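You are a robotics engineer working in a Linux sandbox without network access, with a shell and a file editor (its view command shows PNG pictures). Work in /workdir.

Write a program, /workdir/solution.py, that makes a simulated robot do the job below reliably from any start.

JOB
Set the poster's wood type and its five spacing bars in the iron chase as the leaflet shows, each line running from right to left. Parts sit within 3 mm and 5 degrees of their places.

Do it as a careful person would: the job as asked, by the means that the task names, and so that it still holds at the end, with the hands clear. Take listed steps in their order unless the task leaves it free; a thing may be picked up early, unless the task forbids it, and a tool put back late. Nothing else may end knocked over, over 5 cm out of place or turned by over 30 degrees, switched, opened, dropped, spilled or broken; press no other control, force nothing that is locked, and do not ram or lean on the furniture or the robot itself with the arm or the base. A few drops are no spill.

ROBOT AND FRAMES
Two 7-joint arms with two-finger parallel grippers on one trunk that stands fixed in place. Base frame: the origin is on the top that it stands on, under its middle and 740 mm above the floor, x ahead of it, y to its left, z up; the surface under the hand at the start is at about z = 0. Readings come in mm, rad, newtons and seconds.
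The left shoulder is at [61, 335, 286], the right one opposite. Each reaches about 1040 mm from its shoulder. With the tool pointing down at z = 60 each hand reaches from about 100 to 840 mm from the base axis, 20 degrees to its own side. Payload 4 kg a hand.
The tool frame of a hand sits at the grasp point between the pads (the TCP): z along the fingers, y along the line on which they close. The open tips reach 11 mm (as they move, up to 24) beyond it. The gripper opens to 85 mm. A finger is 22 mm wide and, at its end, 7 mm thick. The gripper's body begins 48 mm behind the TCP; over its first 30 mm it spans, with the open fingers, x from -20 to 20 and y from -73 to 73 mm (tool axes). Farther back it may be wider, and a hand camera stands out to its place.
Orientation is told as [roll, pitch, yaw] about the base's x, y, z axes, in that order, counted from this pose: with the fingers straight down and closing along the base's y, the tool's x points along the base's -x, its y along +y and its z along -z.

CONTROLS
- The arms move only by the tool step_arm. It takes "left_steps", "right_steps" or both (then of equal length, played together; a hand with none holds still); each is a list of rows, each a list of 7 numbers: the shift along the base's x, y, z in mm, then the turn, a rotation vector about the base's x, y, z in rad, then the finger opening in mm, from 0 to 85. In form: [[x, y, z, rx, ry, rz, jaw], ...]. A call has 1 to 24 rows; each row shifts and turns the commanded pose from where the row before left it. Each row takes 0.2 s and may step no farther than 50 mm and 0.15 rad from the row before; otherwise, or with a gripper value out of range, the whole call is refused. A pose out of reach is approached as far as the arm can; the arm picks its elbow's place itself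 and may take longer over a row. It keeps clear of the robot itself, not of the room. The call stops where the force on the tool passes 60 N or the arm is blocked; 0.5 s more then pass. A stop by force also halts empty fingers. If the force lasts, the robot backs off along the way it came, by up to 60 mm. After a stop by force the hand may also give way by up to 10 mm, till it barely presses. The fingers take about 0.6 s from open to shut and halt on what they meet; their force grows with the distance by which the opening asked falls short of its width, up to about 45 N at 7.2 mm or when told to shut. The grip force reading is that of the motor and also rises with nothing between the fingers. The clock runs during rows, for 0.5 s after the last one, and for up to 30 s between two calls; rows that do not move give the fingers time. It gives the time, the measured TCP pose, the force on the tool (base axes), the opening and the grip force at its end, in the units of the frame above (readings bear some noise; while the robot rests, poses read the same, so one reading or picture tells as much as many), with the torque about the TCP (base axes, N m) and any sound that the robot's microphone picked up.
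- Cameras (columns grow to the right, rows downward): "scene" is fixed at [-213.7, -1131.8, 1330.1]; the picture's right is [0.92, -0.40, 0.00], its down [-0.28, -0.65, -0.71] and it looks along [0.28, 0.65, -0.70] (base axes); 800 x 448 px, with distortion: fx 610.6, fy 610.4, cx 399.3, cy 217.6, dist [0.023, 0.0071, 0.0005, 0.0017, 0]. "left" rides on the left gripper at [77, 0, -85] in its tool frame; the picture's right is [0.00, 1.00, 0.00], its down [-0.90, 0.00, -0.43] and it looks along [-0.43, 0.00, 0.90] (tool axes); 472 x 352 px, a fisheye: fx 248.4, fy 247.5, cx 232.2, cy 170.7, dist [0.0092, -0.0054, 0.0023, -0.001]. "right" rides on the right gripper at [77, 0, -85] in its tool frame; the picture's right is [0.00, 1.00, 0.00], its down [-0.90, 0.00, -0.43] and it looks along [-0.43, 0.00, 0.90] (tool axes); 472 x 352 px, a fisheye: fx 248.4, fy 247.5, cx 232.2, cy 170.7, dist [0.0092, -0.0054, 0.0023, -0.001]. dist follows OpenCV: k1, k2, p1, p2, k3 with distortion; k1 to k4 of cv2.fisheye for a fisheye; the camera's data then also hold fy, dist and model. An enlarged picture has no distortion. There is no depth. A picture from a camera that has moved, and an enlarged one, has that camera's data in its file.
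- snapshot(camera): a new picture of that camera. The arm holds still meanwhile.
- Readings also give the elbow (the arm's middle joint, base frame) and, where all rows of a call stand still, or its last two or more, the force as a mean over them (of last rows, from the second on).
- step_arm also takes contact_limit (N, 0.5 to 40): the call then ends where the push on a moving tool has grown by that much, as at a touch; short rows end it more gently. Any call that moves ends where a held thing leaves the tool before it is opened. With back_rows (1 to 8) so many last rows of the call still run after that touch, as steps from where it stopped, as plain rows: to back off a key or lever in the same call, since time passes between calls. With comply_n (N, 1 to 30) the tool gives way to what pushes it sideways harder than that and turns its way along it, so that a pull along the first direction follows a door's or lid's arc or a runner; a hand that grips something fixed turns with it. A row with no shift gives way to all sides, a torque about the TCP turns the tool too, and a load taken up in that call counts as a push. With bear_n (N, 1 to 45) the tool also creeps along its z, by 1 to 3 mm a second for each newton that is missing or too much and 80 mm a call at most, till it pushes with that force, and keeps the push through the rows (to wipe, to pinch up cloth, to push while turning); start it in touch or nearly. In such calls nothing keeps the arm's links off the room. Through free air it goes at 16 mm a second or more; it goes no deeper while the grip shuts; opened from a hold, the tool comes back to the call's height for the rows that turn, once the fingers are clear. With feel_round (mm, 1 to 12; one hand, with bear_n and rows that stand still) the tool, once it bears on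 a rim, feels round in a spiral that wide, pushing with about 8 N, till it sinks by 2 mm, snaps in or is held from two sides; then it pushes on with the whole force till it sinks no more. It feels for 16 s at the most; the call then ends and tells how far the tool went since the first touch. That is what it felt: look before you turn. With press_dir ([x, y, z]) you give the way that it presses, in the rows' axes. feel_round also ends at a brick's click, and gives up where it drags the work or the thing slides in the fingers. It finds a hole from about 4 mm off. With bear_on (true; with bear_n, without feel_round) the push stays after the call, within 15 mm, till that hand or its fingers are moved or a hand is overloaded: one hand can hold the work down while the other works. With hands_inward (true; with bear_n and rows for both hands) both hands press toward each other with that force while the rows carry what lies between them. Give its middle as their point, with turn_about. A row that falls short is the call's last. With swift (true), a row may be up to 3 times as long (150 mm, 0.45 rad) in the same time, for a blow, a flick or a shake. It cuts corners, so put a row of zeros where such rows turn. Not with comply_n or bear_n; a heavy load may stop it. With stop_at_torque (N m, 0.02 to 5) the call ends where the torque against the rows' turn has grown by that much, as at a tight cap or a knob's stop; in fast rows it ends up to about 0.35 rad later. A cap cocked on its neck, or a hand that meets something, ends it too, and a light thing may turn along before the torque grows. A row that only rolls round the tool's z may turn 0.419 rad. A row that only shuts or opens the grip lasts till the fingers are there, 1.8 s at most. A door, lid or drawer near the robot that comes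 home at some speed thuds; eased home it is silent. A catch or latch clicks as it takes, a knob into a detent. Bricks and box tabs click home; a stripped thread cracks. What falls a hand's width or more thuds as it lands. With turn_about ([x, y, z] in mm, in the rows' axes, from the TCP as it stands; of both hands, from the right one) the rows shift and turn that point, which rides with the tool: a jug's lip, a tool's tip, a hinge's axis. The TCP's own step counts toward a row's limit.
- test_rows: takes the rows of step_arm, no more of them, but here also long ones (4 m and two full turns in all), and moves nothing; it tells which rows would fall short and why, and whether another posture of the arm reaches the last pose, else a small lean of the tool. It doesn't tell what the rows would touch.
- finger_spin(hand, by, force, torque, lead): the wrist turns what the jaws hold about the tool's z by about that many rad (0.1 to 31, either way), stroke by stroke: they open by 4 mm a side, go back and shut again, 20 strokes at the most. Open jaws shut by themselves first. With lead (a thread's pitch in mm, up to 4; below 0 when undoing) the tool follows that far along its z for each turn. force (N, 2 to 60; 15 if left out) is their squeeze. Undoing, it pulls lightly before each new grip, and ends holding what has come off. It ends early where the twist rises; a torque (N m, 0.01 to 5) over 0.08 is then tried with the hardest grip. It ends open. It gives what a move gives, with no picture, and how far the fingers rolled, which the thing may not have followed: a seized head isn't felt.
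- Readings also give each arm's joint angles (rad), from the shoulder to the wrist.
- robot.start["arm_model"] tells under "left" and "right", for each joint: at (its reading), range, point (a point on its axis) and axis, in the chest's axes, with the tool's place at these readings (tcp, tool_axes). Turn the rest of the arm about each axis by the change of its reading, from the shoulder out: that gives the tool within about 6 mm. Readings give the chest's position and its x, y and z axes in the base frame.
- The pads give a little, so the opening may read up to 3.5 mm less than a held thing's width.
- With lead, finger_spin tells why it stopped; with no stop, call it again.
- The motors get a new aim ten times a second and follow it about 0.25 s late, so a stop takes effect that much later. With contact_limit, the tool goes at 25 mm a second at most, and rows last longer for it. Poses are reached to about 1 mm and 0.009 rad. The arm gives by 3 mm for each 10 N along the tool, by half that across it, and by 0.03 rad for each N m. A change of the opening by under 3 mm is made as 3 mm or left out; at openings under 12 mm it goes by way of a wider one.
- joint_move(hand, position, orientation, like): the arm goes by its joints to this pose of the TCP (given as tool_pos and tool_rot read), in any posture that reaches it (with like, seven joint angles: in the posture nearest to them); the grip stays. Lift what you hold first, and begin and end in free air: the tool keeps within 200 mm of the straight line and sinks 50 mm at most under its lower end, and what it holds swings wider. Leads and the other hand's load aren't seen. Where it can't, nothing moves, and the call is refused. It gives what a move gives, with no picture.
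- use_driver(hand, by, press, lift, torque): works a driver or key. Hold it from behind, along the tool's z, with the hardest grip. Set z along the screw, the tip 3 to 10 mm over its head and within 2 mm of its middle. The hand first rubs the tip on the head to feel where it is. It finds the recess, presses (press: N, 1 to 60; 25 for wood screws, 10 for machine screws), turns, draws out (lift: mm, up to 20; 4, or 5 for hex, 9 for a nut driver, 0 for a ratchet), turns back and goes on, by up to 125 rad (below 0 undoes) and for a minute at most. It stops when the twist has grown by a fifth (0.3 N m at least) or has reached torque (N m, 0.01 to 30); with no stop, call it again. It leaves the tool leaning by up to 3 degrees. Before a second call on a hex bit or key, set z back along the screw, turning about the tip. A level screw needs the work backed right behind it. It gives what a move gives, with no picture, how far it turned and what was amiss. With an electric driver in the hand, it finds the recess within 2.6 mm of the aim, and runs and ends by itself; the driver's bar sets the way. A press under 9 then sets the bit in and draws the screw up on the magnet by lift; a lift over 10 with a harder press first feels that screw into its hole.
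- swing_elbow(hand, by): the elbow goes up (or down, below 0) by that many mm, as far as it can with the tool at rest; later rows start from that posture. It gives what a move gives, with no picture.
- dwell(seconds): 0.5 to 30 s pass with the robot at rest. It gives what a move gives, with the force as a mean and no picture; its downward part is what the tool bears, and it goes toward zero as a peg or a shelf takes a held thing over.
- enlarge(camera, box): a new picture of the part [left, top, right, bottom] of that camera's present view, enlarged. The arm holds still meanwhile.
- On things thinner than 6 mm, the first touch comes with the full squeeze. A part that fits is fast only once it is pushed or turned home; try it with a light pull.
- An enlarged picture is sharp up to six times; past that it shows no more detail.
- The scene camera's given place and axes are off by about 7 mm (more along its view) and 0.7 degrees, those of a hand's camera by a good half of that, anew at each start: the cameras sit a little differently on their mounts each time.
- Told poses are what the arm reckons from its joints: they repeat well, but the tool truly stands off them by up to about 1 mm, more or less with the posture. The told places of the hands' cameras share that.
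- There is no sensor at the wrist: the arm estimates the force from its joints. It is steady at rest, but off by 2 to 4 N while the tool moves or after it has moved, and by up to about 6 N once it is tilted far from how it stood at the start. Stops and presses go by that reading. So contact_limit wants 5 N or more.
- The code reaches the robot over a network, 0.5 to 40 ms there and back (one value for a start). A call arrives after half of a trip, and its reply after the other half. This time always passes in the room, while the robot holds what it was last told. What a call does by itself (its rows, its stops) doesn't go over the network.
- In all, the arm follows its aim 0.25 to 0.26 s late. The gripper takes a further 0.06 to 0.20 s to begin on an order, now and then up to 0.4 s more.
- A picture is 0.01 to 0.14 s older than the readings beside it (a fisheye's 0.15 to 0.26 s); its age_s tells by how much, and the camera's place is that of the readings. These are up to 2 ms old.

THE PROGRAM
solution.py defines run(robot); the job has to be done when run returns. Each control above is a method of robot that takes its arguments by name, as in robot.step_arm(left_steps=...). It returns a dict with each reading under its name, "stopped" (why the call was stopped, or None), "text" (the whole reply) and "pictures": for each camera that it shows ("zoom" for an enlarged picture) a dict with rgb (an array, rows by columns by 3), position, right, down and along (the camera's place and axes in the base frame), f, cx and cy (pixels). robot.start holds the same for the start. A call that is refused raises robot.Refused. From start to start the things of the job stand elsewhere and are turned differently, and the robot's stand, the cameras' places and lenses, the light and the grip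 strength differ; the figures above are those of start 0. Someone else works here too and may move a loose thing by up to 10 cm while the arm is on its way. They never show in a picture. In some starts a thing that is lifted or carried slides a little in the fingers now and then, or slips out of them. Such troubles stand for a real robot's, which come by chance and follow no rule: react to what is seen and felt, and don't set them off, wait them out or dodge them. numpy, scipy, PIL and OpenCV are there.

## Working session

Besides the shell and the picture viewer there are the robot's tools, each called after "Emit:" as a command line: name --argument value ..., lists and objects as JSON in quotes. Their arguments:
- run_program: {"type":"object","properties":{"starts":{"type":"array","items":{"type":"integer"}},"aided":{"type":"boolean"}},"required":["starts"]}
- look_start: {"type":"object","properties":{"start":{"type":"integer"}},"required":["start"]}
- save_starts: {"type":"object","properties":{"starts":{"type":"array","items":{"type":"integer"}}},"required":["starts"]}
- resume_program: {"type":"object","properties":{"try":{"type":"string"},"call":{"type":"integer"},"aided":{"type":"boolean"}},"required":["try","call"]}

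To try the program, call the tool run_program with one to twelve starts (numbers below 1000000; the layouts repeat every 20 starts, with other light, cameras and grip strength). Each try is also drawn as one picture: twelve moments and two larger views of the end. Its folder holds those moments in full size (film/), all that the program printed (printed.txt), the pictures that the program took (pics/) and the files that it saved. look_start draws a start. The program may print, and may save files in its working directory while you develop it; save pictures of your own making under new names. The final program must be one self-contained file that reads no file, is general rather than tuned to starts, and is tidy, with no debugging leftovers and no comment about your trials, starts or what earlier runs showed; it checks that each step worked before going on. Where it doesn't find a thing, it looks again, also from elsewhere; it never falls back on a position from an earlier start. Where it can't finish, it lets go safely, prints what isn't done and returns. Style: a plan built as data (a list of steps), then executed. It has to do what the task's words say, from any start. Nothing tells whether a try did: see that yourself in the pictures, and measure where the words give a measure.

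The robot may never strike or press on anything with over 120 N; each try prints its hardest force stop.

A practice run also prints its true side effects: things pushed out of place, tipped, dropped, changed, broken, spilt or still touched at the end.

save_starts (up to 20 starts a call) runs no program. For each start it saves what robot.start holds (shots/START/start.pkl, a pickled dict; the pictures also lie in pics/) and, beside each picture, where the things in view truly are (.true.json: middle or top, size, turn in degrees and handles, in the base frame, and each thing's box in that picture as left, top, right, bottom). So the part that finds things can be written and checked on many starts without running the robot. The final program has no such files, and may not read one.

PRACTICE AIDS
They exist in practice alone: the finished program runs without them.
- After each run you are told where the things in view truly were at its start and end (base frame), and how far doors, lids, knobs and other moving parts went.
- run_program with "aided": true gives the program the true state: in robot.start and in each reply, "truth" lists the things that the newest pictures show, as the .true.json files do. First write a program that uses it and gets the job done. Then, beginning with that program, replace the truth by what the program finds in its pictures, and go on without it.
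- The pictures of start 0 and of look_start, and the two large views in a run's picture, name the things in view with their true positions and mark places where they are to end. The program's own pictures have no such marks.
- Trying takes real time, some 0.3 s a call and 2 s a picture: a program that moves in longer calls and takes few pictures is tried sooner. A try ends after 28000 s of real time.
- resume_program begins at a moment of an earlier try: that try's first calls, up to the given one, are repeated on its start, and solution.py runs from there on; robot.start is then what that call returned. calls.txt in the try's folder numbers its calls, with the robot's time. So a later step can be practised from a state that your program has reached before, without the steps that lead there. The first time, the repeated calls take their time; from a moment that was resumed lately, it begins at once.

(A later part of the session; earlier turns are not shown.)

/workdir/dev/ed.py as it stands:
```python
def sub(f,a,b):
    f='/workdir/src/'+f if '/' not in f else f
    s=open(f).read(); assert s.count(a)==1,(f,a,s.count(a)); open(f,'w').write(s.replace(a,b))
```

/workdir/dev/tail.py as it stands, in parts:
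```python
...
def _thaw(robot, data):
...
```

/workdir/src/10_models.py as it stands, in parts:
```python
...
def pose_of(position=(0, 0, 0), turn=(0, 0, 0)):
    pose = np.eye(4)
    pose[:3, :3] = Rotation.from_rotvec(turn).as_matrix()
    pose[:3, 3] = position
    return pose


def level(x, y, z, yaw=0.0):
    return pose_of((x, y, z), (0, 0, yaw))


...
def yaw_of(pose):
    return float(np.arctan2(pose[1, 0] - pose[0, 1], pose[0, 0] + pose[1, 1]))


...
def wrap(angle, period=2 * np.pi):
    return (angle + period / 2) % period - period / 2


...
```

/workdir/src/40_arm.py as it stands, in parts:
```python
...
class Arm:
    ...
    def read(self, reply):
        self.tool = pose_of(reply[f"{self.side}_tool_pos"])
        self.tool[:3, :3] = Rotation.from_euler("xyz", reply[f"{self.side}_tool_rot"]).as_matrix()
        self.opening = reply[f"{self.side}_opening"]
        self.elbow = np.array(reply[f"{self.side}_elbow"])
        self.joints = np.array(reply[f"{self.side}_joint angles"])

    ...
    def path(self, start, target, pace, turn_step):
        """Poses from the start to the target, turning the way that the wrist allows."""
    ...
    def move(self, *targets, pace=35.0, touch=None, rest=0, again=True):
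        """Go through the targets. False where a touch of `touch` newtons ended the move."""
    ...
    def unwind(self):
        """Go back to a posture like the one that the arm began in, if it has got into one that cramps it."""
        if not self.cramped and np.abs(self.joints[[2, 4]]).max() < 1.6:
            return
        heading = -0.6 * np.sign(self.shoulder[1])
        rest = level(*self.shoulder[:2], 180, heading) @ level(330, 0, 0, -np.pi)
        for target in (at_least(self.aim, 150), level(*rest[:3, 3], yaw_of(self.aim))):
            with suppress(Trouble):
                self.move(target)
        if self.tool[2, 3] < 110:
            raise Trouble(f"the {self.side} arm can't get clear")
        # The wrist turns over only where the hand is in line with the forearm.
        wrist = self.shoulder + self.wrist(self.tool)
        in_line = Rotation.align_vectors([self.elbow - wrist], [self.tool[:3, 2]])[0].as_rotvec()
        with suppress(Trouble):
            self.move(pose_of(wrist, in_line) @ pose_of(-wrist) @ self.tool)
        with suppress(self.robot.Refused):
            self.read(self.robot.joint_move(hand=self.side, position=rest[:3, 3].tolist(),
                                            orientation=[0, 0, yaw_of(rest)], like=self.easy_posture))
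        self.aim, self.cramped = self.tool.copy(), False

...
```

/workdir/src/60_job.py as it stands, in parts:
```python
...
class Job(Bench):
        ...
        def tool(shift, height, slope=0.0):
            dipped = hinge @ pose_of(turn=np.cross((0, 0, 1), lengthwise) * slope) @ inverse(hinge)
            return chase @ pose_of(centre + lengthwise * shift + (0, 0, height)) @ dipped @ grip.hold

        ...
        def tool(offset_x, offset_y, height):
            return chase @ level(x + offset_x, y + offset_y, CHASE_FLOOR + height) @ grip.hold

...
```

```bash
cd /workdir && cat src/30_detect.py src/35_stray.py
```

```text
# ---------------------------------------------------------------- finding things

WORK_AREA = (60, 560, -600, 600)


@dataclass(eq=False)
class Part:
    kind: str
    pose: np.ndarray
    searched: bool = False      # located from several close views

    @property
    def box(self):
        return box_of(self.kind, self.pose)

    @property
    def middle(self):
        return carry(self.pose, (0, 0, height_of(self.kind) / 2))


class TopView:
    """The pictures laid flat on a level plane, each place from the camera that is most nearly over it."""

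    def __init__(self, views, area, z, cell):
        self.cell = cell
        self.x, self.y = np.meshgrid(np.arange(area[0], area[1], cell), np.arange(area[2], area[3], cell))
        points = np.stack([self.x, self.y, np.full(self.x.shape, z)], axis=-1)
        self.rgb = np.zeros(points.shape, np.float32)
        slant = np.full(self.x.shape, np.inf)
        for view in views:
            own = np.linalg.norm(points[..., :2] - view.eye[:2], axis=-1) / (view.eye[2] - z)
            better = view.shows(points, margin=3) & (own < slant)
            self.rgb[better], slant[better] = view.sample(view.project(points))[better], own[better]
        self.seen = np.isfinite(slant)

    def search(self, feature, template, half, angles, floor, least):
        """Peaks (score, x, y, yaw) of the correlation with a turned template; it is NaN where it doesn't care."""
        feature = np.where(self.seen, feature, np.median(feature[self.seen]) if self.seen.any() else 0).astype(np.float32)
        reach = int(np.hypot(*half) / self.cell) + 1
        fine = (np.arange(2 * (2 * reach + 1)) - 2 * reach - 0.5) * self.cell / 2
        grid = np.stack(np.meshgrid(fine, fine), axis=-1)
        best, best_yaw = np.zeros_like(feature), np.zeros_like(feature)
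        for yaw in angles:
            local = grid @ level(0, 0, 0, yaw)[:2, :2]
            values = template(local).astype(np.float32)
            window = np.all(np.abs(local) < half, axis=-1) & np.isfinite(values)
            values = np.where(window, values - values[window].mean(), 0)
            kernel, window = (cv2.resize(k.astype(np.float32), None, fx=0.5, fy=0.5, interpolation=cv2.INTER_AREA)
                              for k in (values, window))
            mean, square = (cv2.filter2D(f, -1, window / window.sum()) for f in (feature, feature ** 2))
            scatter = np.sqrt((np.maximum(square - mean ** 2, 0) + floor ** 2) * window.sum())
            score = cv2.filter2D(feature, -1, kernel / np.linalg.norm(kernel)) / scatter
            best_yaw[score > best] = yaw
            best = np.maximum(best, score)
        peaks = (best == cv2.dilate(best, np.ones((7, 7)))) & (best > least)
        return sorted(zip(best[peaks].tolist(), self.x[peaks], self.y[peaks], best_yaw[peaks].tolist()), reverse=True)


def turns(step, full=360):
    return np.radians(np.arange(0, full, step))


def inside(points, half_x, half_y):
    return (np.abs(points[..., 0]) < half_x) & (np.abs(points[..., 1]) < half_y)


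def woodiness(rgb):
    return np.log(np.maximum(rgb[..., 0] - rgb[..., 2], 0) + 15)


def find_board(views, z):
    """The pose of the board that everything lies on, or None."""
    x, y, thickness = np.array(SIZE["board"]) / (2, 2, 1)
    top = TopView(views, WORK_AREA, z, 6)
    peaks = top.search(woodiness(top.rgb), lambda p: np.where(inside(p, x - 14, y - 14), np.nan, inside(p, x, y)),
                       (x + 14, y + 14), turns(1, 180), 0.05, 0.4)
    if not peaks:
        return None
    pose = level(*peaks[0][1:3], z - thickness, peaks[0][3])
    for spread, view in product((3, 1, 0.4), views):
        pose = fit_part(view, "board", pose, (spread, spread, 0.01, 1e-4, 1e-4, spread / 600), search=2 + 2 * spread).pose
    return pose


def find_chase(views, z):
    """The chase's pose, with the top of the poster away from the robot, or None."""
    top = TopView(views, WORK_AREA, z + SIZE["chase"][2], 4)
    x, y = np.array(SIZE["chase"][:2]) / 2
    peaks = top.search(-np.log(top.rgb[..., 0] + 30),
                       lambda p: np.where(inside(p, x - 15, y - 15), np.nan, inside(p, x, y)),
                       (x + 12, y + 12), turns(3, 180), 0.1, 0.45)
    for _, px, py, yaw in peaks[:3]:
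        guess = level(px, py, z, yaw - np.pi)
        for view in best_views(views, "chase", guess):
            fit = fit_loose(view, "chase", guess, (5, 5, 6, 0.01, 0.01, 0.04))
            if fit.quality > 0.6:
                return fit.pose
    return None


def candidates(views, area, z):
    """Rough (score, kind, pose) guesses of the upright type and the bars in an area."""
    found = []
    top = TopView(views, area, z + TYPE_HEIGHT - 1, 2)
    for kind in GLYPHS:
        half = (max(SIZE[kind][0] / 2 + 1, 10), TYPE_LENGTH / 2 + 2)
        angles = turns(7.5, 180 if kind in SYMMETRIC else 360)
        peaks = top.search(inkiness(top.rgb), lambda p: inked(kind, p), half, angles, 0.2, 0.58)
        found += [(score, kind, level(x, y, z, yaw)) for score, x, y, yaw in peaks[:40]]
    top = TopView(views, area, z + BAR - 3, 2.5)
    for kind, feature in (("short bar", redness(top.rgb)), ("long bar", woodiness(top.rgb))):
        x, y = np.array(SIZE[kind][:2]) / 2 + 1
        peaks = top.search(feature, lambda p: inside(p, x, y), (x + 9, y + 9), turns(2.5, 180), 0.02, 0.62)
        found += [(score, kind, level(x, y, z, yaw)) for score, x, y, yaw in peaks[:15]]
    return found


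def best_views(views, kind, pose):
    """The two pictures that show the most of a part from the steepest angle."""
    corners = corners_of(box_of(kind, pose))
    points = np.vstack([corners, (corners + corners.mean(0)) / 2])

    def merit(view):
        return view.shows(points).mean() - 0.3 * np.linalg.norm(view.eye[:2] - pose[:2, 3]) / view.eye[2]

    return sorted(views, key=merit, reverse=True)[:2]


def find_parts(views, ground, known=(), rise=2.0):
    """The parts that lie on the box `ground`, or up to about `rise` higher, other than the `known` boxes."""
    corners = corners_of(ground)
    (x0, y0, _), (x1, y1, z) = corners.min(0) - 30, corners.max(0) + (30, 30, 0)
    rated = []
    for score, kind, guess in candidates(views, (x0, x1, y0, y1), z):
        if (inside(carry(inverse(ground[0]), guess[:3, 3]), *ground[2][:2])
                and not any(overlap(box_of(kind, guess), box, -4) for box in known)):
            spread = (3, 3, rise, 0.003, 0.003, 0.07 if kind in GLYPHS else 0.03)
            for view in best_views(views, kind, guess):
                fit = fit_loose(view, kind, guess, spread)
                if kind in GLYPHS:
                    score = likeness(view, kind, fit.pose)
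                if fit.quality > 0.55 and score + fit.quality > (1.55 if kind in GLYPHS else 1.33):
                    rated.append((2 * score + fit.quality, Part(kind, fit.pose)))
                    break
    parts = []
    for _, part in sorted(rated, key=lambda pair: -pair[0]):
        if not any(overlap(part.box, other.box, -3) for other in parts):
            parts.append(part)
    return parts


# ---------------------------------------------------------------- parts that have tumbled

BINS = 12                       # directions of edges
UNSEEN = (0.3, 0.6)             # what a hidden edge and a hidden face count for
FOUND = 0.9                     # the rating from which a pose is believed


def direction_bin(dx, dy):
    return np.rint(np.arctan2(dy, dx) * (BINS / np.pi)).astype(int) % BINS


def sharp_edges(rgb):
    """Thin lines where the colour steps, leaving out soft shadows, with their directions and strengths."""
    gx, gy = (cv2.Sobel(np.log(rgb + 30), -1, *order) / 8 for order in ((1, 0), (0, 1)))
    gx, gy = (g - 0.6 * g.mean(2, keepdims=True) for g in (gx, gy))     # hue tells more than brightness
    a, b = (cv2.GaussianBlur(t.sum(2), (0, 0), 1) for t in (gx * gx - gy * gy, 2 * gx * gy))
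    slope, angle = np.hypot(a, b) ** 0.5, np.arctan2(b, a) / 2
    steps = (np.int16(1e4 * slope * part) for part in (np.cos(angle), np.sin(angle)))
    noise = 1e4 * np.median(slope)
    edges = cv2.Canny(*steps, 20 + 1.5 * noise, 40 + 2.5 * noise, L2gradient=True) > 0
    sharp = slope > 1.15 * cv2.GaussianBlur(slope, (0, 0), 3.5)
    return edges & sharp, direction_bin(-np.sin(angle), np.cos(angle)), slope


def distance_to(mask):
    return cv2.distanceTransform(np.uint8(~mask), cv2.DIST_L2, 3)


def by_direction(mask, bins):
    """For each direction, the distance in pixels to the nearest marked edge that runs about that way."""
    return np.stack([distance_to(mask & ((bins - k + 1) % BINS <= 2)) for k in range(BINS)])


class Clues:
    """The edges of an enlarged picture, and which of them the known things don't account for."""

    def __init__(self, view, bench):
        self.view = view
        self.pixel = (view.eye[2] - bench.board_z) / abs(view.pose[2, 2]) / view.focal[0]
        self.matrix = np.float32(np.vstack([np.c_[np.diag(view.focal), view.centre], (0, 0, 1)]) @ inverse(view.pose)[:3])
        edges, bins, slope = sharp_edges(view.rgb)
        known, known_bins = np.zeros_like(edges), np.zeros_like(bins)
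        for part in bench.parts() + [Part("chase", bench.chase), bench.ground]:
            points, directions, *_ = model_edges(part.kind, carry(inverse(part.pose), view.eye))
            shown = view.shows(carry(part.pose, points), bench.boxes(), margin=-1)
            pixels, ahead = (view.project(carry(part.pose, p[shown])) for p in (points, points + directions))
            column, row = np.rint(pixels).astype(int).T
            known[row, column], known_bins[row, column] = True, direction_bin(*(ahead - pixels).T)
        hand = np.zeros(edges.shape, np.uint8)
        for box in view.gripper:
            corners = corners_of(box)
            if carry(inverse(view.pose), corners)[:, 2].min() > 5:
                cv2.fillConvexPoly(hand, cv2.convexHull(np.int32(view.project(corners))), 1)
        self.hidden = distance_to(hand > 0) < 4
        self.hidden[[0, -1]] = self.hidden[:, [0, -1]] = True
        self.wood = np.clip((warmth(view.rgb) - 0.08) / 0.1, 0, 1)
        edges &= ~self.hidden & (cv2.dilate(self.wood, np.ones((7, 7))) > 0.5)
        novel = edges & (np.take_along_axis(by_direction(known, known_bins), bins[None], 0)[0] > 2.2 / self.pixel)
        self.to_edge, self.to_novel = (by_direction(mask, bins) * self.pixel for mask in (edges, novel))
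        self.novel = novel * np.clip(slope / 0.03, 0, 1)
        self.tables = {}

    def table(self, tolerance):
        """What each pixel says for an edge of each direction, for plain wood and for ink."""
        if tolerance not in self.tables:
            any_edge, novel = (np.clip(1 - d / tolerance, 0, 1) for d in (self.to_edge, self.to_novel))
            plain = self.wood * np.clip(0.3 + self.to_edge.min(0) / 2, 0, 1)
            layers = np.concatenate([0.5 * any_edge + 0.5 * novel, [plain, 1 - self.wood]])
            layers[:BINS, self.hidden], layers[BINS:, self.hidden] = UNSEEN
            self.tables = {tolerance: np.float32(layers)}
        return self.tables[tolerance]


class Terrain:
    """The height of the known things over a grid of the work area."""

    def __init__(self, bench):
        self.points = np.stack(np.meshgrid(np.arange(*WORK_AREA[:2], 2.0), np.arange(*WORK_AREA[2:], 2.0), [0.0],
                                           indexing="ij"), axis=-1)[:, :, 0]
        for pose, low, high in bench.solids():
            top = corners_of((pose, low, high))[:, 2].max()
            covered = inside(carry(inverse(pose), self.points) - (low + high) / 2, *(high - low)[:2] / 2 - 1)
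            self.points[covered, 2] = np.maximum(self.points[covered, 2], top)

    def gaps(self, poses, points, shifts=0):
        """How high each of these points is over the terrain, at each pose."""
        x, y, z = np.moveaxis(poses[:, :3, :3] @ points.T + (poses[:, :3, 3] + shifts)[..., None], 1, 0)
        i, j = (np.clip(np.rint((v - start) / 2).astype(int), 0, count - 1)
                for v, start, count in zip((x, y), WORK_AREA[::2], self.points.shape))
        return z - self.points[i, j, 2]


def novelty(clues, terrain):
    """Over the terrain's grid: how dense the unexplained edges are, in the pictures that show each place."""
    points = terrain.points + (0, 0, 12)
    total, count = np.zeros(points.shape[:2]), np.zeros(points.shape[:2])
    for clue in clues:
        density = cv2.GaussianBlur(np.float32(clue.novel), (0, 0), 12 / clue.pixel) / clue.pixel
        pixels = np.float32(clue.view.project(points))
        shown = cv2.remap(np.float32(~clue.hidden), pixels, None, cv2.INTER_NEAREST)
        total += shown * np.sqrt(cv2.remap(density, pixels, None, cv2.INTER_NEAREST))
        count += shown
    return (total / np.maximum(count, max(1, count.max() - 1))) ** 2


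def oddities(clues, bench):
    """Places on or beside the board where the pictures show something unknown, the likeliest first."""
    terrain = Terrain(bench)
    rating = novelty(clues, terrain) * inside(carry(inverse(bench.board), terrain.points), *np.array(SIZE["board"][:2]) / 2 + 40)
    if bench.last_held:
        rating *= 1 + 2 * np.exp(-np.sum((terrain.points - bench.last_held.middle)[..., :2] ** 2, axis=-1) / 100 ** 2)
    places = []
    for _ in range(3):
        places.append(terrain.points[np.unravel_index(np.argmax(rating), rating.shape)])
        rating[np.linalg.norm((terrain.points - places[-1])[..., :2], axis=-1) < 70] = 0
    return places


class Shape:
    """Samples of a part's edges and faces, about the middle of its body, to rate many poses at once."""

    def __init__(self, kind, spacing):
        half = np.array(SIZE[kind]) / 2
        axes = np.eye(3)
        samples = []            # point, direction, two normals of which one must face the camera, layer, weight

        def add(points, direction, normals, layer, weight):
            samples.extend((point, direction, *normals, layer, weight) for point in points)

        for a, b, c in ((0, 1, 2), (1, 2, 0), (2, 0, 1)):
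            for first, second in product((-1, 1), repeat=2):
                middle = half * (first * axes[b] + second * axes[c])
                step = spacing * max(1, half[a] / 30)
                points, _ = along(middle - half * axes[a], middle + half * axes[a], step, 1)
                add(points, axes[a], (first * axes[b], second * axes[c]), 0, 1)
            grid = np.array([s * axes[b] + t * axes[c] for s in np.linspace(-0.7, 0.7, 3 + int(half[b] / 20))
                             for t in np.linspace(-0.7, 0.7, 3 + int(half[c] / 20))])
            for side in (-1, 1):
                points = half * (grid + side * axes[a])
                if kind in GLYPHS and a == 2 and side > 0:
                    points = points[~np.any([inked(kind, points + shift) for shift in product((-2, 2), (-2, 2), [0])], 0)]
                add(points, axes[0], (side * axes[a],) * 2, BINS, 1)
        relief = TYPE_HEIGHT - TYPE_BODY
        for outline in GLYPHS.get(kind, ()):
            ring = np.c_[np.array(outline, float), np.full(len(outline), half[2])]
            due = 0
            for start, end in zip(ring, np.roll(ring, -1, axis=0)):
                length = np.linalg.norm(end - start)
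                direction = (end - start) / length
                points = start + np.arange(due, length, 1.5 * spacing)[:, None] * direction
                due = (due - length) % (1.5 * spacing)
                outward = np.cross(direction, axes[2])
                add(points + (0, 0, relief / 2), direction, (axes[2],) * 2, 0, 0.7)
                add(points[::2] - 2 * outward + (0, 0, relief), direction, (axes[2],) * 2, BINS + 1, 1)
                rim = np.any(np.abs(points + 5 * outward)[:, :2] > half[:2], axis=1)
                add(points[rim] + (0, 0, 0.7 * relief), direction, (outward,) * 2, BINS + 1, 1)
        self.points, self.directions, *self.normals, self.layers, self.weights = map(np.array, zip(*samples))
        self.points, self.directions = np.float32(self.points), np.float32(self.directions)
        self.edge = self.layers == 0

    def rate(self, poses, clues, terrain, tolerance):
        """For each pose: the share of the edges and the share of the faces that the pictures confirm."""
        poses = np.float32(poses)
        total, count = np.zeros((2, len(poses), 2))
        groups = np.float32(np.c_[self.edge, ~self.edge] * self.weights[:, None])
        for clue in clues:
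            matrix, table = clue.matrix @ poses, clue.table(tolerance)
            x, y, z = np.moveaxis(matrix[..., :3] @ self.points.T + matrix[..., 3:], 1, 0)
            dx, dy, dz = np.moveaxis(matrix[..., :3] @ self.directions[self.edge].T, 1, 0)
            x, y = x / z, y / z
            layers = np.tile(self.layers, (len(poses), 1))
            layers[:, self.edge] = direction_bin(dx - x[:, self.edge] * dz, dy - y[:, self.edge] * dz)
            row, column = (np.clip(v + 0.5, 0, size - 1).astype(int) for v, size in zip((y, x), table.shape[1:]))
            sight = clue.view.eye - poses[:, :3, 3]
            sight /= np.linalg.norm(sight, axis=1, keepdims=True)
            covered = np.minimum(*(terrain.gaps(poses, self.points, reach * sight) for reach in (5, 13))) < -1
            sight = np.einsum("nji,nj->ni", poses[:, :3, :3], sight)
            facing = np.clip(5 * np.maximum(*(sight @ normals.T for normals in self.normals)) - 0.3, 0, 1) * (1 - 0.7 * covered)
            total += (facing * np.where(covered, np.where(self.edge, *UNSEEN), table[layers, row, column])) @ groups
            count += facing @ groups
        return total / count


def find_stray(clues, bench, kind, random):
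    """The (rating, part) that best explains what the pictures show beyond the known things."""
    terrain, half = Terrain(bench), np.array(SIZE[kind]) / 2
    coarse, fine = Shape(kind, 9), Shape(kind, 4)
    cube = Rotation.create_group("O").as_matrix()
    if kind not in GLYPHS:
        cube = cube[np.abs(cube[:, np.argmax(half), np.argmax(half)]) > 0.5]

    def rating(poses, shape, tolerance):
        ratings = []
        for batch in np.array_split(poses, len(poses) // 1000 + 1):
            gap = terrain.gaps(batch, coarse.points).min(1)
            ratings.append(np.minimum(shape.rate(batch, clues, terrain, tolerance), (1, 0.85)) @ (1, 0.6)
                           - 0.02 * np.maximum(-gap - 2, 0) - 0.01 * np.clip(gap - 3, 0, 8))
        return np.concatenate(ratings)

    def thinned(poses, ratings, count, apart):
        """The best poses, no two of them alike."""
        order = np.argsort(-ratings)[:8 * count]
        marks = np.c_[poses[order, :3, 3], (poses[order, :3, :3] * np.minimum(half, 25)).reshape(-1, 9)]
        kept, left = [], np.ones(len(order), bool)
        while left.any() and len(kept) < count:
            kept.append(np.argmax(left))
            left &= np.linalg.norm(marks - marks[kept[-1]], axis=1) > apart
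        return poses[order[kept]]

    def climb(poses, shape, tolerance, rounds, brood):
        ratings = rating(poses, shape, tolerance)
        for _ in range(rounds):
            size = len(poses) * brood
            step = tolerance * np.exp(random.uniform(-1.8, 0, (size, 1))) * (random.random((size, 6)) < 0.6)
            shift = random.normal(size=(size, 3)) * step[:, :3] * np.maximum(1, half / 25)
            turn = random.normal(size=(size, 3)) * step[:, 3:] / np.hypot(half[[1, 2, 0]], half[[2, 0, 1]])
            trials = np.repeat(poses, brood, axis=0)
            trials[:, :3, 3] += (trials[:, :3, :3] @ shift[..., None])[..., 0]
            trials[:, :3, :3] = trials[:, :3, :3] @ Rotation.from_rotvec(turn).as_matrix()
            results = rating(trials, shape, tolerance).reshape(-1, brood)
            better = results.max(1) > ratings
            poses[better] = trials[np.arange(len(poses)) * brood + results.argmax(1)][better]
            ratings = np.maximum(ratings, results.max(1))
        return poses, ratings

    def turned_over(poses):
        variants = np.repeat(poses, len(cube), axis=0)
        variants[:, :3, :3] = variants[:, :3, :3] @ np.tile(cube, (len(poses), 1, 1))
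        return variants

    count = 16000
    odds = novelty(clues, terrain).ravel() ** 3 + 1e-12
    poses = np.tile(np.eye(4), (count, 1, 1))
    tilts = random.normal(size=(count, 3)) * (1, 1, 0) * random.choice((0, 0.3 if kind in GLYPHS else 0.1), (count, 1))
    poses[:, :3, :3] = (Rotation.from_rotvec(random.uniform(-np.pi, np.pi, (count, 1)) * (0, 0, 1))
                        * Rotation.from_rotvec(tilts)).as_matrix() @ cube[random.integers(len(cube), size=count)]
    poses[:, :3, 3] = terrain.points.reshape(-1, 3)[random.choice(odds.size, count, p=odds / odds.sum())]
    poses[:, :3, 3] += (poses[:, :3, :3] @ (random.uniform(-0.6, 0.6, (count, 3)) * half)[..., None])[..., 0]
    poses[:, 2, 3] -= terrain.gaps(poses, coarse.points).min(1) + random.choice((0, 1), count) * random.uniform(0, 8, count)
    poses, ratings = climb(thinned(poses, rating(poses, coarse, 8), 300, 8), coarse, 8, 8, 8)
    for shape, tolerance, keep in ((coarse, 5, 60), (fine, 3, 12), (fine, 1.8, 3)):
        poses = turned_over(thinned(poses, ratings, keep, 8))
        poses, ratings = climb(poses, shape, tolerance, 2, 4)
        poses, ratings = climb(thinned(poses, ratings, max(keep, 12), tolerance), shape, tolerance, 14, 10)
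    best = poses[np.argmax(ratings)]
    if kind not in GLYPHS:
        best = max(turned_over(best[None]), key=lambda pose: pose[2, 2])
    return ratings.max(), Part(kind, best @ pose_of((0, 0, -half[2])), searched=True)
```

```bash
cd /workdir && cat src/50_bench.py dev/tail.py dev/det.py dev/mk.sh dev/slips.py dev/state.py dev/log.sh; ls runs
```

```text
# ---------------------------------------------------------------- the plan


@dataclass(eq=False)
class Step:
    """One part and its place in the chase. `toward` points to where it is to close up."""
    kind: str
    x: float
    y: float
    toward: tuple
    bias: float = 0.0           # type keeps a little to the right, to leave room for the line's last block

    def __str__(self):
        return f"{self.kind} at ({self.x:.0f}, {self.y:.0f})"

    @property
    def slot(self):
        return level(self.x, self.y, CHASE_FLOOR)


def line_of_type(text, y):
    """The blocks of one line, from right to left."""
    steps, edge = [], SIZE["long bar"][0] / 2
    for index, kind in enumerate(text):
        steps.append(Step(kind, edge - TYPE_WIDTH[kind] / 2, y, (1, 0), 0.3 + 0.15 * index))
        edge -= TYPE_WIDTH[kind] + GAP
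    return steps


SIDE_X, END_Y = (np.array(CHASE_WELL) - BAR) / 2 - GAP
LINE_Y = END_Y / 2
PLAN = [
    Step("short bar", SIDE_X, 0, (1, 0)),
    Step("short bar", -SIDE_X, 0, (-1, 0)),
    Step("long bar", 0, END_Y, (0, 1)),
    Step("long bar", 0, -END_Y, (0, -1)),
    *line_of_type("ATELIER", LINE_Y),
    Step("long bar", 0, 0, (0, 1)),
    *line_of_type("OUVERT!", -LINE_Y),
]

# ---------------------------------------------------------------- what is known of the bench

TYPE_DEPTH, BAR_DEPTH = 8.5, 11.0   # how far the tips reach down a part's sides when it is set
STANDOFF = 17.0                 # room for a finger between a bar and its place
CLEARANCE = 10.0                # between a carried part and the tops of the rest


@dataclass
class Grip:
    """A hold on a part: the tool's pose in the part's frame, and the width between the pads."""
    arm: Arm
    kind: str
    hold: np.ndarray
    width: float


def hold_for(kind, axis, sign, depth, shift=0.0, lean=0.0, up=(0, 0, 1)):
    """A hold that closes along one of the part's axes, from as near to `up` as that allows, then leaned."""
    half = np.array(SIZE[kind]) / 2
    if axis == 2:
        half[2] = height_of(kind) / 2
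    closing = sign * np.eye(3)[axis]
    side = np.cross(closing, up) / np.linalg.norm(np.cross(closing, up))
    tool = pose_of(half * (0, 0, 1) + shift * sign * side)
    tool[:3, :3] = np.column_stack([side, closing, np.cross(side, closing)]) @ pose_of(turn=(0, lean, 0))[:3, :3]
    surface = np.min(half / np.maximum(np.abs(tool[:3, 2]), 1e-6))
    return tool @ pose_of((0, 0, surface - depth + tip_reach(2 * half[axis]))), 2 * half[axis]


def rests_of(kind):
    """The ways to put a part down on a level top: upright, then type also on its sides and ends."""
    turns = [(0, 0, 0)] + ([(0, 1, 0), (0, -1, 0), (1, 0, 0), (-1, 0, 0)] if kind in GLYPHS else [])
    poses = [pose_of(turn=np.array(turn) * np.pi / 2) @ pose_of((0, 0, -height_of(kind) / 2)) for turn in turns]
    return [raised(pose, -corners_of(box_of(kind, pose))[:, 2].min()) for pose in poses]


class Bench:
    """Where everything is, and what room that leaves for a hand."""

    def __init__(self):
        self.chase = None
        self.board = None
        self.loose = []
        self.placed = {}            # step -> pose in the chase's frame

    @property
    def board_z(self):
        return self.chase[2, 3]

    @property
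    def ground(self):
        return Part("board", level(*self.board[:2, 3], self.board_z - SIZE["board"][2], yaw_of(self.board)))

    def parts(self):
        return [Part(step.kind, self.chase @ pose) for step, pose in self.placed.items()] + self.loose

    def chase_boxes(self, without=None):
        return rim_boxes(self.chase) + [box_of(step.kind, self.chase @ pose) for step, pose in self.placed.items()
                                        if step is not without]

    def boxes(self, without=None):
        return self.chase_boxes() + [part.box for part in self.loose if part is not without]

    def solids(self, without=None):
        """All boxes, with the chase's floor, the board and the bench top under them."""
        _, low, high = box_of("chase", self.chase)
        return self.boxes(without) + [(self.chase, low, np.r_[high[:2], CHASE_FLOOR]), self.ground.box,
                                      (self.ground.pose, np.array([-900, -600, -30]), np.array([900, 600, 0]))]

    def missing(self):
        """The kinds of the parts that are neither set nor known to lie anywhere."""
        return list(Counter(step.kind for step in PLAN) - Counter(part.kind for part in self.parts()))

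    def stands_on_board(self, part):
        in_chase = inside(carry(inverse(self.chase), part.middle), *np.array(CHASE_WELL) / 2)
        return tilt_of(part.pose) < 0.1 and abs(part.pose[2, 3] - self.board_z) < 4 and not in_chase

    def strays(self):
        return [part for part in self.loose if not self.stands_on_board(part)]

    def error(self, step):
        """How far a set part is from its place, as a share of what the job allows."""
        pose = self.placed[step]
        return max(np.linalg.norm(pose[:2, 3] - (step.x, step.y)) / 3, abs(wrap(yaw_of(pose), np.pi)) / np.radians(5))

    def room_for(self, step):
        """The X of the nearest set faces to the left and to the right of a place, and the kind on the left."""
        left, right, kind = -CHASE_WELL[0] / 2, CHASE_WELL[0] / 2, None
        for other, pose in self.placed.items():
            if abs(other.y - step.y) < SIZE[other.kind][1] / 2:
                half = SIZE[other.kind][0] / 2
                if other.x > step.x:
                    right = min(right, pose[0, 3] - half)
                elif pose[0, 3] + half > left:
                    left, kind = pose[0, 3] + half, other.kind
        return left, right, kind

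    def clear_height(self, below=24.0):
        """The TCP's height at which what hangs this far below it clears everything."""
        tops = [corners_of(part.box)[:, 2].max() for part in self.loose]
        return max(tops + [self.board_z + CHASE_FLOOR + TYPE_HEIGHT]) + CLEARANCE + below

    def free_for(self, tool, openings, without=None):
        """Whether the hand has room at this pose. Its bulk also keeps off whatever stands round the board."""
        bulk = carry(inverse(self.ground.pose), np.vstack([corners_of(box) for box in wrist_boxes(tool)]))
        if np.any(np.abs(bulk[:, :2]) - np.array(SIZE["board"][:2]) / 2 > 15 + 0.7 * bulk[:, 2:]):
            return False
        solids = [(box, corners_of(box)) for box in self.solids(without)]
        solids = [(box, corners.min(0) - 1, corners.max(0) + 1) for box, corners in solids]
        for own in [box for opening in openings for box in gripper_boxes(tool, opening)] + wrist_boxes(tool):
            corners = corners_of(own)
            if any(np.all((corners.min(0) < high) & (corners.max(0) > low)) and overlap(own, box, 1.0)
                   for box, low, high in solids):
                return False
        return True

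    def free_spots(self, part):
        """Level poses on the board where this part has room all round, the roomiest first."""
        half = np.array(SIZE[part.kind][:2]) / 2
        footprint = np.outer(np.linspace(-1, 1, 9), np.eye(3)[np.argmax(half)] * (half.max() - half.min()))
        x, y = np.meshgrid(np.arange(*WORK_AREA[:2], 20.0), np.arange(*WORK_AREA[2:], 20.0))
        middles = np.stack([x.ravel(), y.ravel(), np.full(x.size, self.board_z)], axis=1)
        rated = []
        for yaw in yaw_of(self.chase) + np.arange(4) * np.pi / 2:
            points = middles[:, None] + carry(level(0, 0, 0, yaw), footprint)
            room = np.min(np.array(SIZE["board"][:2]) / 2 + 12 - np.abs(carry(inverse(self.board), points)[..., :2]), axis=2)
            for pose, low, high in self.boxes(part) + [box_of("chase", self.chase)]:
                corners = corners_of((pose, low, high))
                beyond = np.maximum(corners.min(0) - points, points - corners.max(0))[..., :2]
                room = np.minimum(room, np.linalg.norm(np.maximum(beyond, 0), axis=2))
            room = room.min(axis=1) - half.min()
            rated += [(room[i], level(*middles[i], yaw)) for i in np.argsort(-room)[:25] if room[i] > 20]
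        return [spot for _, spot in sorted(rated, key=lambda pair: -round(pair[0] / 10))]

    def can_take(self, part, grip):
        tool = part.pose @ grip.hold
        return grip.arm.reaches(tool, raised(tool, 40)) and self.free_for(tool, (grip.width, grip.width + 10), part)

    def setting_grips(self, arm, step, part):
        """The grips by which this arm takes a part straight to its place, each with its cost."""
        kind = step.kind
        # The pads must not stand out to the right of a narrow block, where its neighbour is.
        shift = min(0.0, (SIZE[kind][0] - PAD_WIDTH) / 2 - 1.5) if kind in GLYPHS else 0.0
        for sign in (1, -1):
            grip = Grip(arm, kind, *hold_for(kind, int(kind != "short bar"), sign,
                                             TYPE_DEPTH if kind in GLYPHS else BAR_DEPTH, shift))
            put = self.chase @ step.slot @ grip.hold
            stand = self.chase @ pose_of((*(-STANDOFF * np.array(step.toward)), 0)) @ step.slot @ grip.hold
            if arm.reaches(put, raised(put, 40), stand) and self.can_take(part, grip):
                stretch = max(np.linalg.norm(arm.wrist(tool)) for tool in (part.pose @ grip.hold, put))
                yield stretch + 80 * (sign < 0), grip

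    def moving_grips(self, arm, part):
        """The grips by which this arm can lift a part however it lies: for each way in, the firmest."""
        up = part.pose[2, :3]
        shifts = (0, -4, 4, -8, 8) if part.kind in GLYPHS else (0, -25, 25, -50, 50)
        for lean in (0, 0.15, -0.15, 0.3, -0.3, 0.45, -0.45, 0.6, -0.6, 0.8, -0.8, 0.95, -0.95):
            for axis, sign in product((1, 0, 2), (1, -1)):
                if SIZE[part.kind][axis] < 60 and abs(up[axis]) < 0.72:
                    grips = (Grip(arm, part.kind, *hold_for(part.kind, axis, sign, depth, shift, lean, up))
                             for depth, shift in product((13, 10, 7.5, 5.5, 3.5), shifts))
                    yield from islice((grip for grip in grips if self.can_take(part, grip)), 1)

    def can_put(self, grip, spot, part):
        tool = spot @ grip.hold
        return (tilt_of(tool) < 1.15 and grip.arm.reaches(tool, raised(tool, 40))
                and self.free_for(tool, (grip.width + 10,), part))




# ---- development logging
import pickle, traceback, sys, time as _time
_LOG = open("dev.txt", "w")
_SHOTS, _FITS, _SEARCHES = [], [], []
def _say(*a):
    print(*a, file=_LOG, flush=True)
def _p(T):
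    return "[%.1f %.1f %.1f | %.1f %.1f %.1f]" % (*T[:3, 3], *np.degrees(turn_of(T)))
_CLK = [0.0, 0]
_fit0 = fit_part
def fit_part(view, kind, guess, spread, boxes=(), search=None, **kw):
    f = _fit0(view, kind, guess, spread, boxes, search, **kw)
    fr = sys._getframe(1)
    many = False
    while fr.f_code.co_name in ("fit_loose", "<listcomp>"):
        many |= fr.f_code.co_name == "fit_loose"; fr = fr.f_back
    who = fr.f_code.co_name
    if who not in ("find_parts", "find_chase", "list_parts", "find_board") and not who.startswith("<") and not many:
        _note(who, view, kind, guess, spread, boxes, f, kw.get("riders", ()))
    return f
def _note(who, view, kind, guess, spread, boxes, f, riders=()):
    _FITS.append(dict(who=who, kind=kind, guess=guess, spread=spread, boxes=list(boxes), pose=f.pose, q=f.quality, shot=len(_SHOTS) - 1, cam=view.pose, riders=riders, call=_CLK[1]))
    again = who == "look_in_hand" and len(_FITS) > 1 and _FITS[-2]["shot"] == _FITS[-1]["shot"] and _FITS[-2]["q"] > f.quality - 0.1
    if (who != "inspect" or f.quality < 0.75) and not again:
        _say("   fit", who, kind, "shot", len(_SHOTS) - 1, "q%.2f" % f.quality, _p(inverse(guess) @ f.pose))
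_loose0 = fit_loose
def fit_loose(view, kind, guess, spread, boxes=()):
    f = _loose0(view, kind, guess, spread, boxes)
    who = sys._getframe(1).f_code.co_name
    if who not in ("find_parts", "find_chase"):
        _note(who, view, kind, guess, spread, boxes, f)
    return f
_send0, _shoot0 = Arm.send, Arm.shoot
def _send(self, rows, **o):
    r = _send0(self, rows, **o); _CLK[0] = r["clock"]; _CLK[1] += 1
    F = np.array(r[self.side + "_ft_force"])
    if r["stopped"] or np.linalg.norm(F) > 5:
        _say("   send", _CLK[1], self.side, _p(self.tool), "F", F, "open", self.opening, (r["stopped"] or "")[:110])
    extra = [l for l in r["text"].splitlines() if not l.startswith(("left_", "right_", "clock", "chest", "stopped", "left joints", "right joints"))]
    if extra: _say("   text", _CLK[1], extra)
    return r
def _shoot(self, points=None):
    s = _shoot0(self, points); _CLK[1] += 1
    _SHOTS.append(dict(side=self.side, picture={k: v for k, v in s.picture.items() if k != "rgb"}, tool=s.tool, opening=s.opening, mount=self.mount, call=_CLK[1], elbow=self.elbow, joints=self.joints))
    return s
Arm.send, Arm.shoot = _send, _shoot
_follow0 = Arm.can_follow
def _follow(self, *t):
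    r = _follow0(self, *t)
    if not r: _say("   can't follow", self.side, _p(t[:2][-1]), _p(t[-1]), [l for l in self.robot.last["text"].splitlines() if "row" in l][:1])
    return r
Arm.can_follow = _follow
_unwind0 = Arm.unwind
def _unwind(self):
    before, calls = self.joints, self.robot.calls
    _unwind0(self)
    if self.robot.calls > calls: _say("   unwound", self.side, before, "->", self.joints)
Arm.unwind = _unwind
_stray0 = find_stray
def find_stray(clues, bench, kind, random):
    r, p = _stray0(clues, bench, kind, random)
    _say("   stray", kind, "views", len(clues), "last shot", len(_SHOTS) - 1, "rating %.2f" % r, _p(p.pose), "tilt %.0f" % np.degrees(tilt_of(p.pose)))
    _EXTRA.setdefault("strays", []).append(dict(_state(bench), kind=kind, ids=list(range(len(_SHOTS) - len(clues), len(_SHOTS))), rating=r, pose=p.pose))
    return r, p
def _d(x):
    return (x.side if isinstance(x, Arm) else f"{x.kind}{_p(x.pose)}" if isinstance(x, Part) else f"{x.arm.side}{_p(x.hold)}" if isinstance(x, Grip)
            else _p(x) if isinstance(x, np.ndarray) and x.shape == (4, 4) else "" if isinstance(x, list) else str(x)[:60])
def _state(job):
    return dict(chase=job.chase, board=job.board, loose=[(p.kind, p.pose, p.searched) for p in job.loose], placed={PLAN.index(s): p for s, p in job.placed.items()},
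                last_held=(job.last_held.kind, job.last_held.pose) if job.last_held else None, shot=len(_SHOTS), mounts={a.side: a.mount for a in job.arms})
def _wrap(name):
    f0 = getattr(Job, name)
    def f(self, *a, **k):
        if name != "list_parts": _say(f"t={_CLK[0]:.0f} c={_CLK[1]}", name, *[_d(x) for x in a])
        if name in ("search", "look_round"): _SEARCHES.append(dict(_state(self), what=name, args=[x for x in a if not isinstance(x, list)]))
        t0 = _time.process_time()
        try:
            r = f0(self, *a, **k)
        except Trouble as e:
            _say("   TROUBLE", name, e); raise
        if name == "inspect":
            _say("   set:", " ".join("%s(%.1f,%.1f,%.1f)" % (s.kind[0] if len(s.kind) > 1 else s.kind, p[0, 3] - s.x, p[1, 3] - s.y, np.degrees(wrap(yaw_of(p), np.pi))) for s, p in self.placed.items()), "unseen", [str(s) for s in r])
        if name == "list_parts":
            _say("   parts", len(self.loose), "missing", self.missing(), " ".join("%s(%.0f,%.0f,%.0f,%.0f)" % (p.kind, *p.pose[:3, 3], np.degrees(yaw_of(p.pose))) for p in self.loose))
        if name == "calibrate":
            _say("   mount", _p(a[0].mount), "chase", _p(self.chase))
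        if name == "seat":
            s = a[0]; _say("   seat", _p(inverse(s.slot) @ self.placed[s]) if r else "FAILED")
        if name in ("lower_bar", "lower_type", "push_home") and not r:
            _say("   FALSE", name)
        if name in ("search", "move_aside"):
            _say("   ", name, "->", r, "cpu %.1f" % (_time.process_time() - t0))
        return r
    setattr(Job, name, f)
for _n in ("calibrate", "list_parts", "survey", "work_on", "take", "put_down", "inspect", "seat", "push_home", "recover", "correct", "search", "look_round", "adopt", "move_aside", "lower_bar", "lower_type"):
    _wrap(_n)
class _Robot:
    def __init__(self, robot):
        self._r, self.calls, self.last, self.truth = robot, 0, robot.start, {}
        self.start, self.Refused = robot.start, robot.Refused
    def __getattr__(self, name):
        def call(**k):
            self.calls += 1
            self.last = getattr(self._r, name)(**k)
            if self.last.get("pictures") and self.last.get("truth"): self.truth = self.last["truth"]
            return self.last
        return call
_STATES = []
def _freeze(job):
    arms = [{k: (dict(v, rgb=v["rgb"].shape) if k == "lens" else v) for k, v in vars(a).items() if k != "robot"} for a in job.arms]
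    return pickle.dumps(dict(arms=arms, busy=job.arms.index(job.busy), chase=job.chase, board=job.board, loose=[(p.kind, p.pose) for p in job.loose],
                             placed={PLAN.index(s): p for s, p in job.placed.items()}))
def _thaw(robot, data):
    d = pickle.loads(data)
    init0, Arm.__init__ = Arm.__init__, lambda self, robot, side: None
    job = Job(robot); Arm.__init__ = init0
    for a, v in zip(job.arms, d["arms"]):
        vars(a).update(v); a.robot = robot; a.lens["rgb"] = np.zeros(a.lens["rgb"], np.uint8)
        a.read(robot.start); a.easy_posture = [0.3, 0.3, 0, 1.5, 0, 1.3, 0]
        if np.abs(a.aim - a.tool).max() > 3: a.aim = a.tool.copy()
    job.busy, job.chase, job.board, job.calibrated = job.arms[d["busy"]], d["chase"], d["board"], set(job.arms)
    job.loose, job.placed = [Part(*p) for p in d["loose"]], {PLAN[i]: p for i, p in d["placed"].items()}
    return job
_work0 = Job.work_on
def _work(self, step):
    if not any(a.holding for a in self.arms) and not any(p.searched for p in self.loose):
        _STATES.append(dict(step=PLAN.index(step), call=self.arms[0].robot.calls, data=_freeze(self)))
    return _work0(self, step)
Job.work_on = _work
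_EXTRA = {}
_run0 = run
def run(robot):
    t0 = _time.time()
    try:
        _run0(_Robot(robot))
    except Exception:
        _say(traceback.format_exc()); print(traceback.format_exc()[-400:])
    _say("END t=%.0f calls=%d real=%.0f" % (_CLK[0], _CLK[1], _time.time() - t0))
    pickle.dump(dict(shots=_SHOTS, fits=_FITS, searches=_SEARCHES, states=_STATES, extra=_EXTRA), open("dev.pkl", "wb"))
exec(open('/workdir/dev/lib.py').read())
import time
for name in sys.argv[1:]:
    R=Run(name); views=survey_views(R); t=time.time()
    B=find_board(views); P=find_parts(views,box_of('board',B))
    def ok(p,k,x,y): return p.kind==k and np.hypot(p.pose[0,3]-x,p.pose[1,3]-y)<4.5 and abs(wrap(yaw_of(p.pose)+np.pi/2,np.pi if k in SYMMETRIC else 2*np.pi))<.05
    print(name,B[:2,3],'t %.0f'%(time.time()-t),'miss',[t for t in TRUE if not any(ok(p,*t) for p in P)],'false',[(p.kind,p.pose[:3,3].round()) for p in P if not any(ok(p,*t) for t in TRUE)])
#!/bin/bash
# dev/mk.sh file... : dev build plus experiment files
cd /workdir; ./build.sh dev >/dev/null; cat "$@" >> solution.py; python3 -c "import ast;ast.parse(open('solution.py').read())"


# ---- injected slips: the jaws open in mid move at a random moment of a carry
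_SLIP = dict(rng=None, due=None, left=0)
_send1 = Arm.send
def _send_slip(self, rows, **o):
    s = _SLIP
    if s["rng"] is None:
        s["rng"], s["left"] = np.random.default_rng(int(_SEED + abs(self.mount[0, 3]) * 1e5) % 2 ** 31), _COUNT
    if not self.holding:
        s["due"] = None
        return _send1(self, rows, **o)
    if s["due"] is None:
        s["due"] = int(s["rng"].integers(0, 34)) if s["left"] and s["rng"].random() < _ODDS else 10 ** 6
    if s["due"] >= len(rows):
        s["due"] -= len(rows)
        return _send1(self, rows, **o)
    k, wide = s["due"], min(85.0, self.holding.width + 8)
    s["left"] -= 1; s["due"] = 10 ** 6
    rows = rows[:k] + [[*row[:6], wide] for row in (rows[k:k + 3] + [[0] * 7] * 2)[:3]]
    r = dict(_send1(self, rows[-24:], **o) if len(rows) <= 24 else (_send1(self, rows[:-3], **o), _send1(self, rows[-3:], **o))[1])
    _say("   SLIP", self.holding.kind, "at", _p(self.tool))
    r["stopped"], s["now"] = "slip", True
    return r
_check1 = Arm.check_hold
def _check_slip(self):
    if _SLIP.pop("now", None):
        real, self.opening = self.opening, self.jaw
        try: _check1(self)
        finally: self.opening = self.jaw = real
    _check1(self)
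Arm.check_hold = _check_slip
Arm.send = _send_slip
# python3 dev/state.py RUN STEP  -> prints the call to resume from, writes /tmp/state.py
import sys,glob,pickle,base64
D=pickle.load(open(glob.glob(f'/workdir/runs/{sys.argv[1]}*')[0]+'/dev.pkl','rb'))
s=next(s for s in D['states'] if s['step']==int(sys.argv[2])); print('call',s['call'])
open('/tmp/state.py','w').write('\nimport base64\n_STATE = base64.b64decode(%r)\n'%base64.b64encode(s['data']))
#!/bin/bash
# compact log: dev/log.sh RUNPREFIX [grep pattern]
f=$(ls -d /workdir/runs/$1*|head -1)/dev.txt
sed 's/stopped in row.*/STOP/; s/ elbow.*//; s/-0\.0 /0 /g; s/ 0\.0 / 0 /g; s/fit //' $f | grep -E "${2:-.}" | cut -c1-${3:-170}
002_start1
003_start2
004_start2
005_start2
006_start2
007_start0
007_start2
008_start2
009_start2
010_start1
010_start3
010_start4
010_start5
010_start6
010_start7
010_start8
010_start9
011_start2
012_start2
013_start2
014_start2
015_start2
016_start2
017_start2
017_start4
018_start2
019_start2
020_start0
020_start1
020_start3
020_start5
020_start6
020_start7
021_start0
022_start0
023_start0
024_start3
024_start7
025_start5
026_start5
027_start2
027_start8
028_start8
029_start8
```

```bash
cd /workdir && cat /tmp/s.py; python3 dev/state.py 027_start8 10; cat dev/lib.py; nproc
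```

```text
def _run0(robot):
    job = _thaw(robot, _STATE); arm = job.arms[0]; arm.jaw = 37
    arm.unwind(); print(arm.joints, arm.tool[:3, 3], arm.opening)
call 397
import pickle, json, sys, glob, os
for f in sorted(x[:-3] for x in os.listdir('/workdir/src') if x.endswith('.py')): exec(compile(open(f'/workdir/src/{f}.py').read(),f,'exec'))
np.set_printoptions(suppress=True,precision=2,linewidth=170)
def told(p):
    T=np.eye(4); T[:3,:3]=Rotation.from_matrix(np.array([p['right'],p['down'],p['along']]).T).as_matrix(); T[:3,3]=p['position']; return T
def toolpose(l):
    T=np.eye(4); T[:3,:3]=Rotation.from_euler('xyz',l['rot']).as_matrix(); T[:3,3]=l['pos']; return T
def draw(view,items,K=2,boxes=(),im=None):
    if im is None: im=cv2.resize(view.rgb.astype(np.uint8),None,fx=K,fy=K,interpolation=cv2.INTER_CUBIC)
    for kind,pose in items:
        P,_,_,S=model_edges(kind,carry(inverse(pose),view.eye)); W=carry(pose,P); k=view.shows(W,boxes)
        for u,s in zip(view.project(W[k]),S[k]):
            cv2.circle(im,tuple((((u+.5)*K-.5)*16).astype(int).tolist()),14,[(0,255,0),(0,255,255),(255,0,255),(0,80,255),(255,255,0)][s],-1,cv2.LINE_AA,4)
    return im
def sheet(ims,n,path='/tmp/a.png'):
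    h=max(i.shape[0] for i in ims); w=max(i.shape[1] for i in ims)
    out=np.zeros((h*((len(ims)+n-1)//n),w*n,3),np.uint8)
    for k,i in enumerate(ims): out[k//n*h:k//n*h+i.shape[0],k%n*w:k%n*w+i.shape[1]]=i
    cv2.imwrite(path,out[...,::-1])
class Run:
    def __init__(self,d):
        self.d=d if os.path.isdir(d) else glob.glob(f'/workdir/runs/{d}*')[0]
        D=pickle.load(open(self.d+'/dev.pkl','rb')); self.shots,self.fits=D['shots'],D['fits']
        self.files=[f for f in sorted(glob.glob(self.d+'/pics/*.png'),key=lambda f:int(os.path.basename(f).split('_')[0])) if not os.path.basename(f).startswith('000')]
    def view(self,i,mount=None):
        s=self.shots[i]; p=dict(s['picture']); p['rgb']=cv2.imread(self.files[i])[...,::-1]
        return View(p,s['tool']@(s['mount'] if mount is None else mount),gripper_boxes(s['tool'],s['opening']))
    def mount(self,side): return [s['mount'] for s in self.shots if s['side']==side][-1]
    def show(self,ids,K=1,n=4,path='/tmp/a.png'):
        ims=[]
        for i in ids:
            v=self.view(i); im=cv2.resize(v.rgb.astype(np.uint8),None,fx=K,fy=K,interpolation=cv2.INTER_CUBIC)
            for f in self.fits:
                if f['shot']==i: im=draw(v,[(f['kind'],f['pose'])],K,f['boxes'],im)
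            cv2.putText(im,str(i),(4,18),0,.6,(255,255,255),2); ims.append(im)
        sheet(ims,n,path)
TRUE=[("short bar",285,296),("short bar",285,-152),("long bar",385,128),("long bar",433,128),("long bar",180,-272),("L",250,-217),("A",250,-285),("V",250,-353),("O",327,-217),("T",327,-285),("R",327,-353),("E",404,-217),("I",404,-285),("R",250,363),("E",250,431),("E",327,363),("T",327,431),("U",404,363),("!",404,431)]
def survey_views(R,n=6): return [R.view(i,R.mount(R.shots[i]['side'])) for i in range(n)]
2
```

```bash
cd /workdir && cat > /tmp/e.py <<'EOF'
import sys; sys.path.insert(0,'/workdir/dev')
from ed import sub
f='/workdir/src/40_arm.py'
sub(f,'''        with suppress(Trouble):
            self.move(pose_of(wrist, in_line) @ pose_of(-wrist) @ self.tool)
        with suppress(self.robot.Refused):
            self.read(self.robot.joint_move(hand=self.side, position=rest[:3, 3].tolist(),
                                            orientation=[0, 0, yaw_of(rest)], like=self.easy_posture))
        self.aim, self.cramped = self.tool.copy(), False
''','''        if abs(self.joints[4]) > 1.2:
            with suppress(Trouble):
                self.move(pose_of(wrist, in_line) @ pose_of(-wrist) @ self.tool)
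            self.change_posture(self.tool, np.r_[self.joints[:4], 0, 0, wrap(self.joints[4] + self.joints[6])])
            with suppress(Trouble):
                self.move(level(*rest[:3, 3], yaw_of(self.aim)))
        self.change_posture(rest, self.easy_posture)
        self.cramped = False

    def change_posture(self, tool, like):
        with suppress(self.robot.Refused):
            self.read(self.robot.joint_move(hand=self.side, position=tool[:3, 3].tolist(), like=list(map(float, like)),
                                            orientation=Rotation.from_matrix(tool[:3, :3]).as_euler("xyz").tolist()))
        self.aim = self.tool.copy()
''')
EOF
python3 /tmp/e.py
cat > /tmp/s.py <<'EOF'
def _run0(robot):
    job = _thaw(robot, _STATE); arm = job.arms[0]; arm.jaw = 37
    jm = robot._r.joint_move
    def jm2(**k):
        try:
            r = jm(**k); print("ok", r["left_joint angles"], r["left_tool_pos"]); return r
        except robot.Refused as e:
            print("refused", arm.joints, str(e)[:200]); raise
    robot.joint_move = jm2
    arm.unwind(); print(arm.joints, arm.tool[:3, 3], arm.opening)
EOF
dev/mk.sh /tmp/state.py /tmp/s.py
```

```text
(no output)
```

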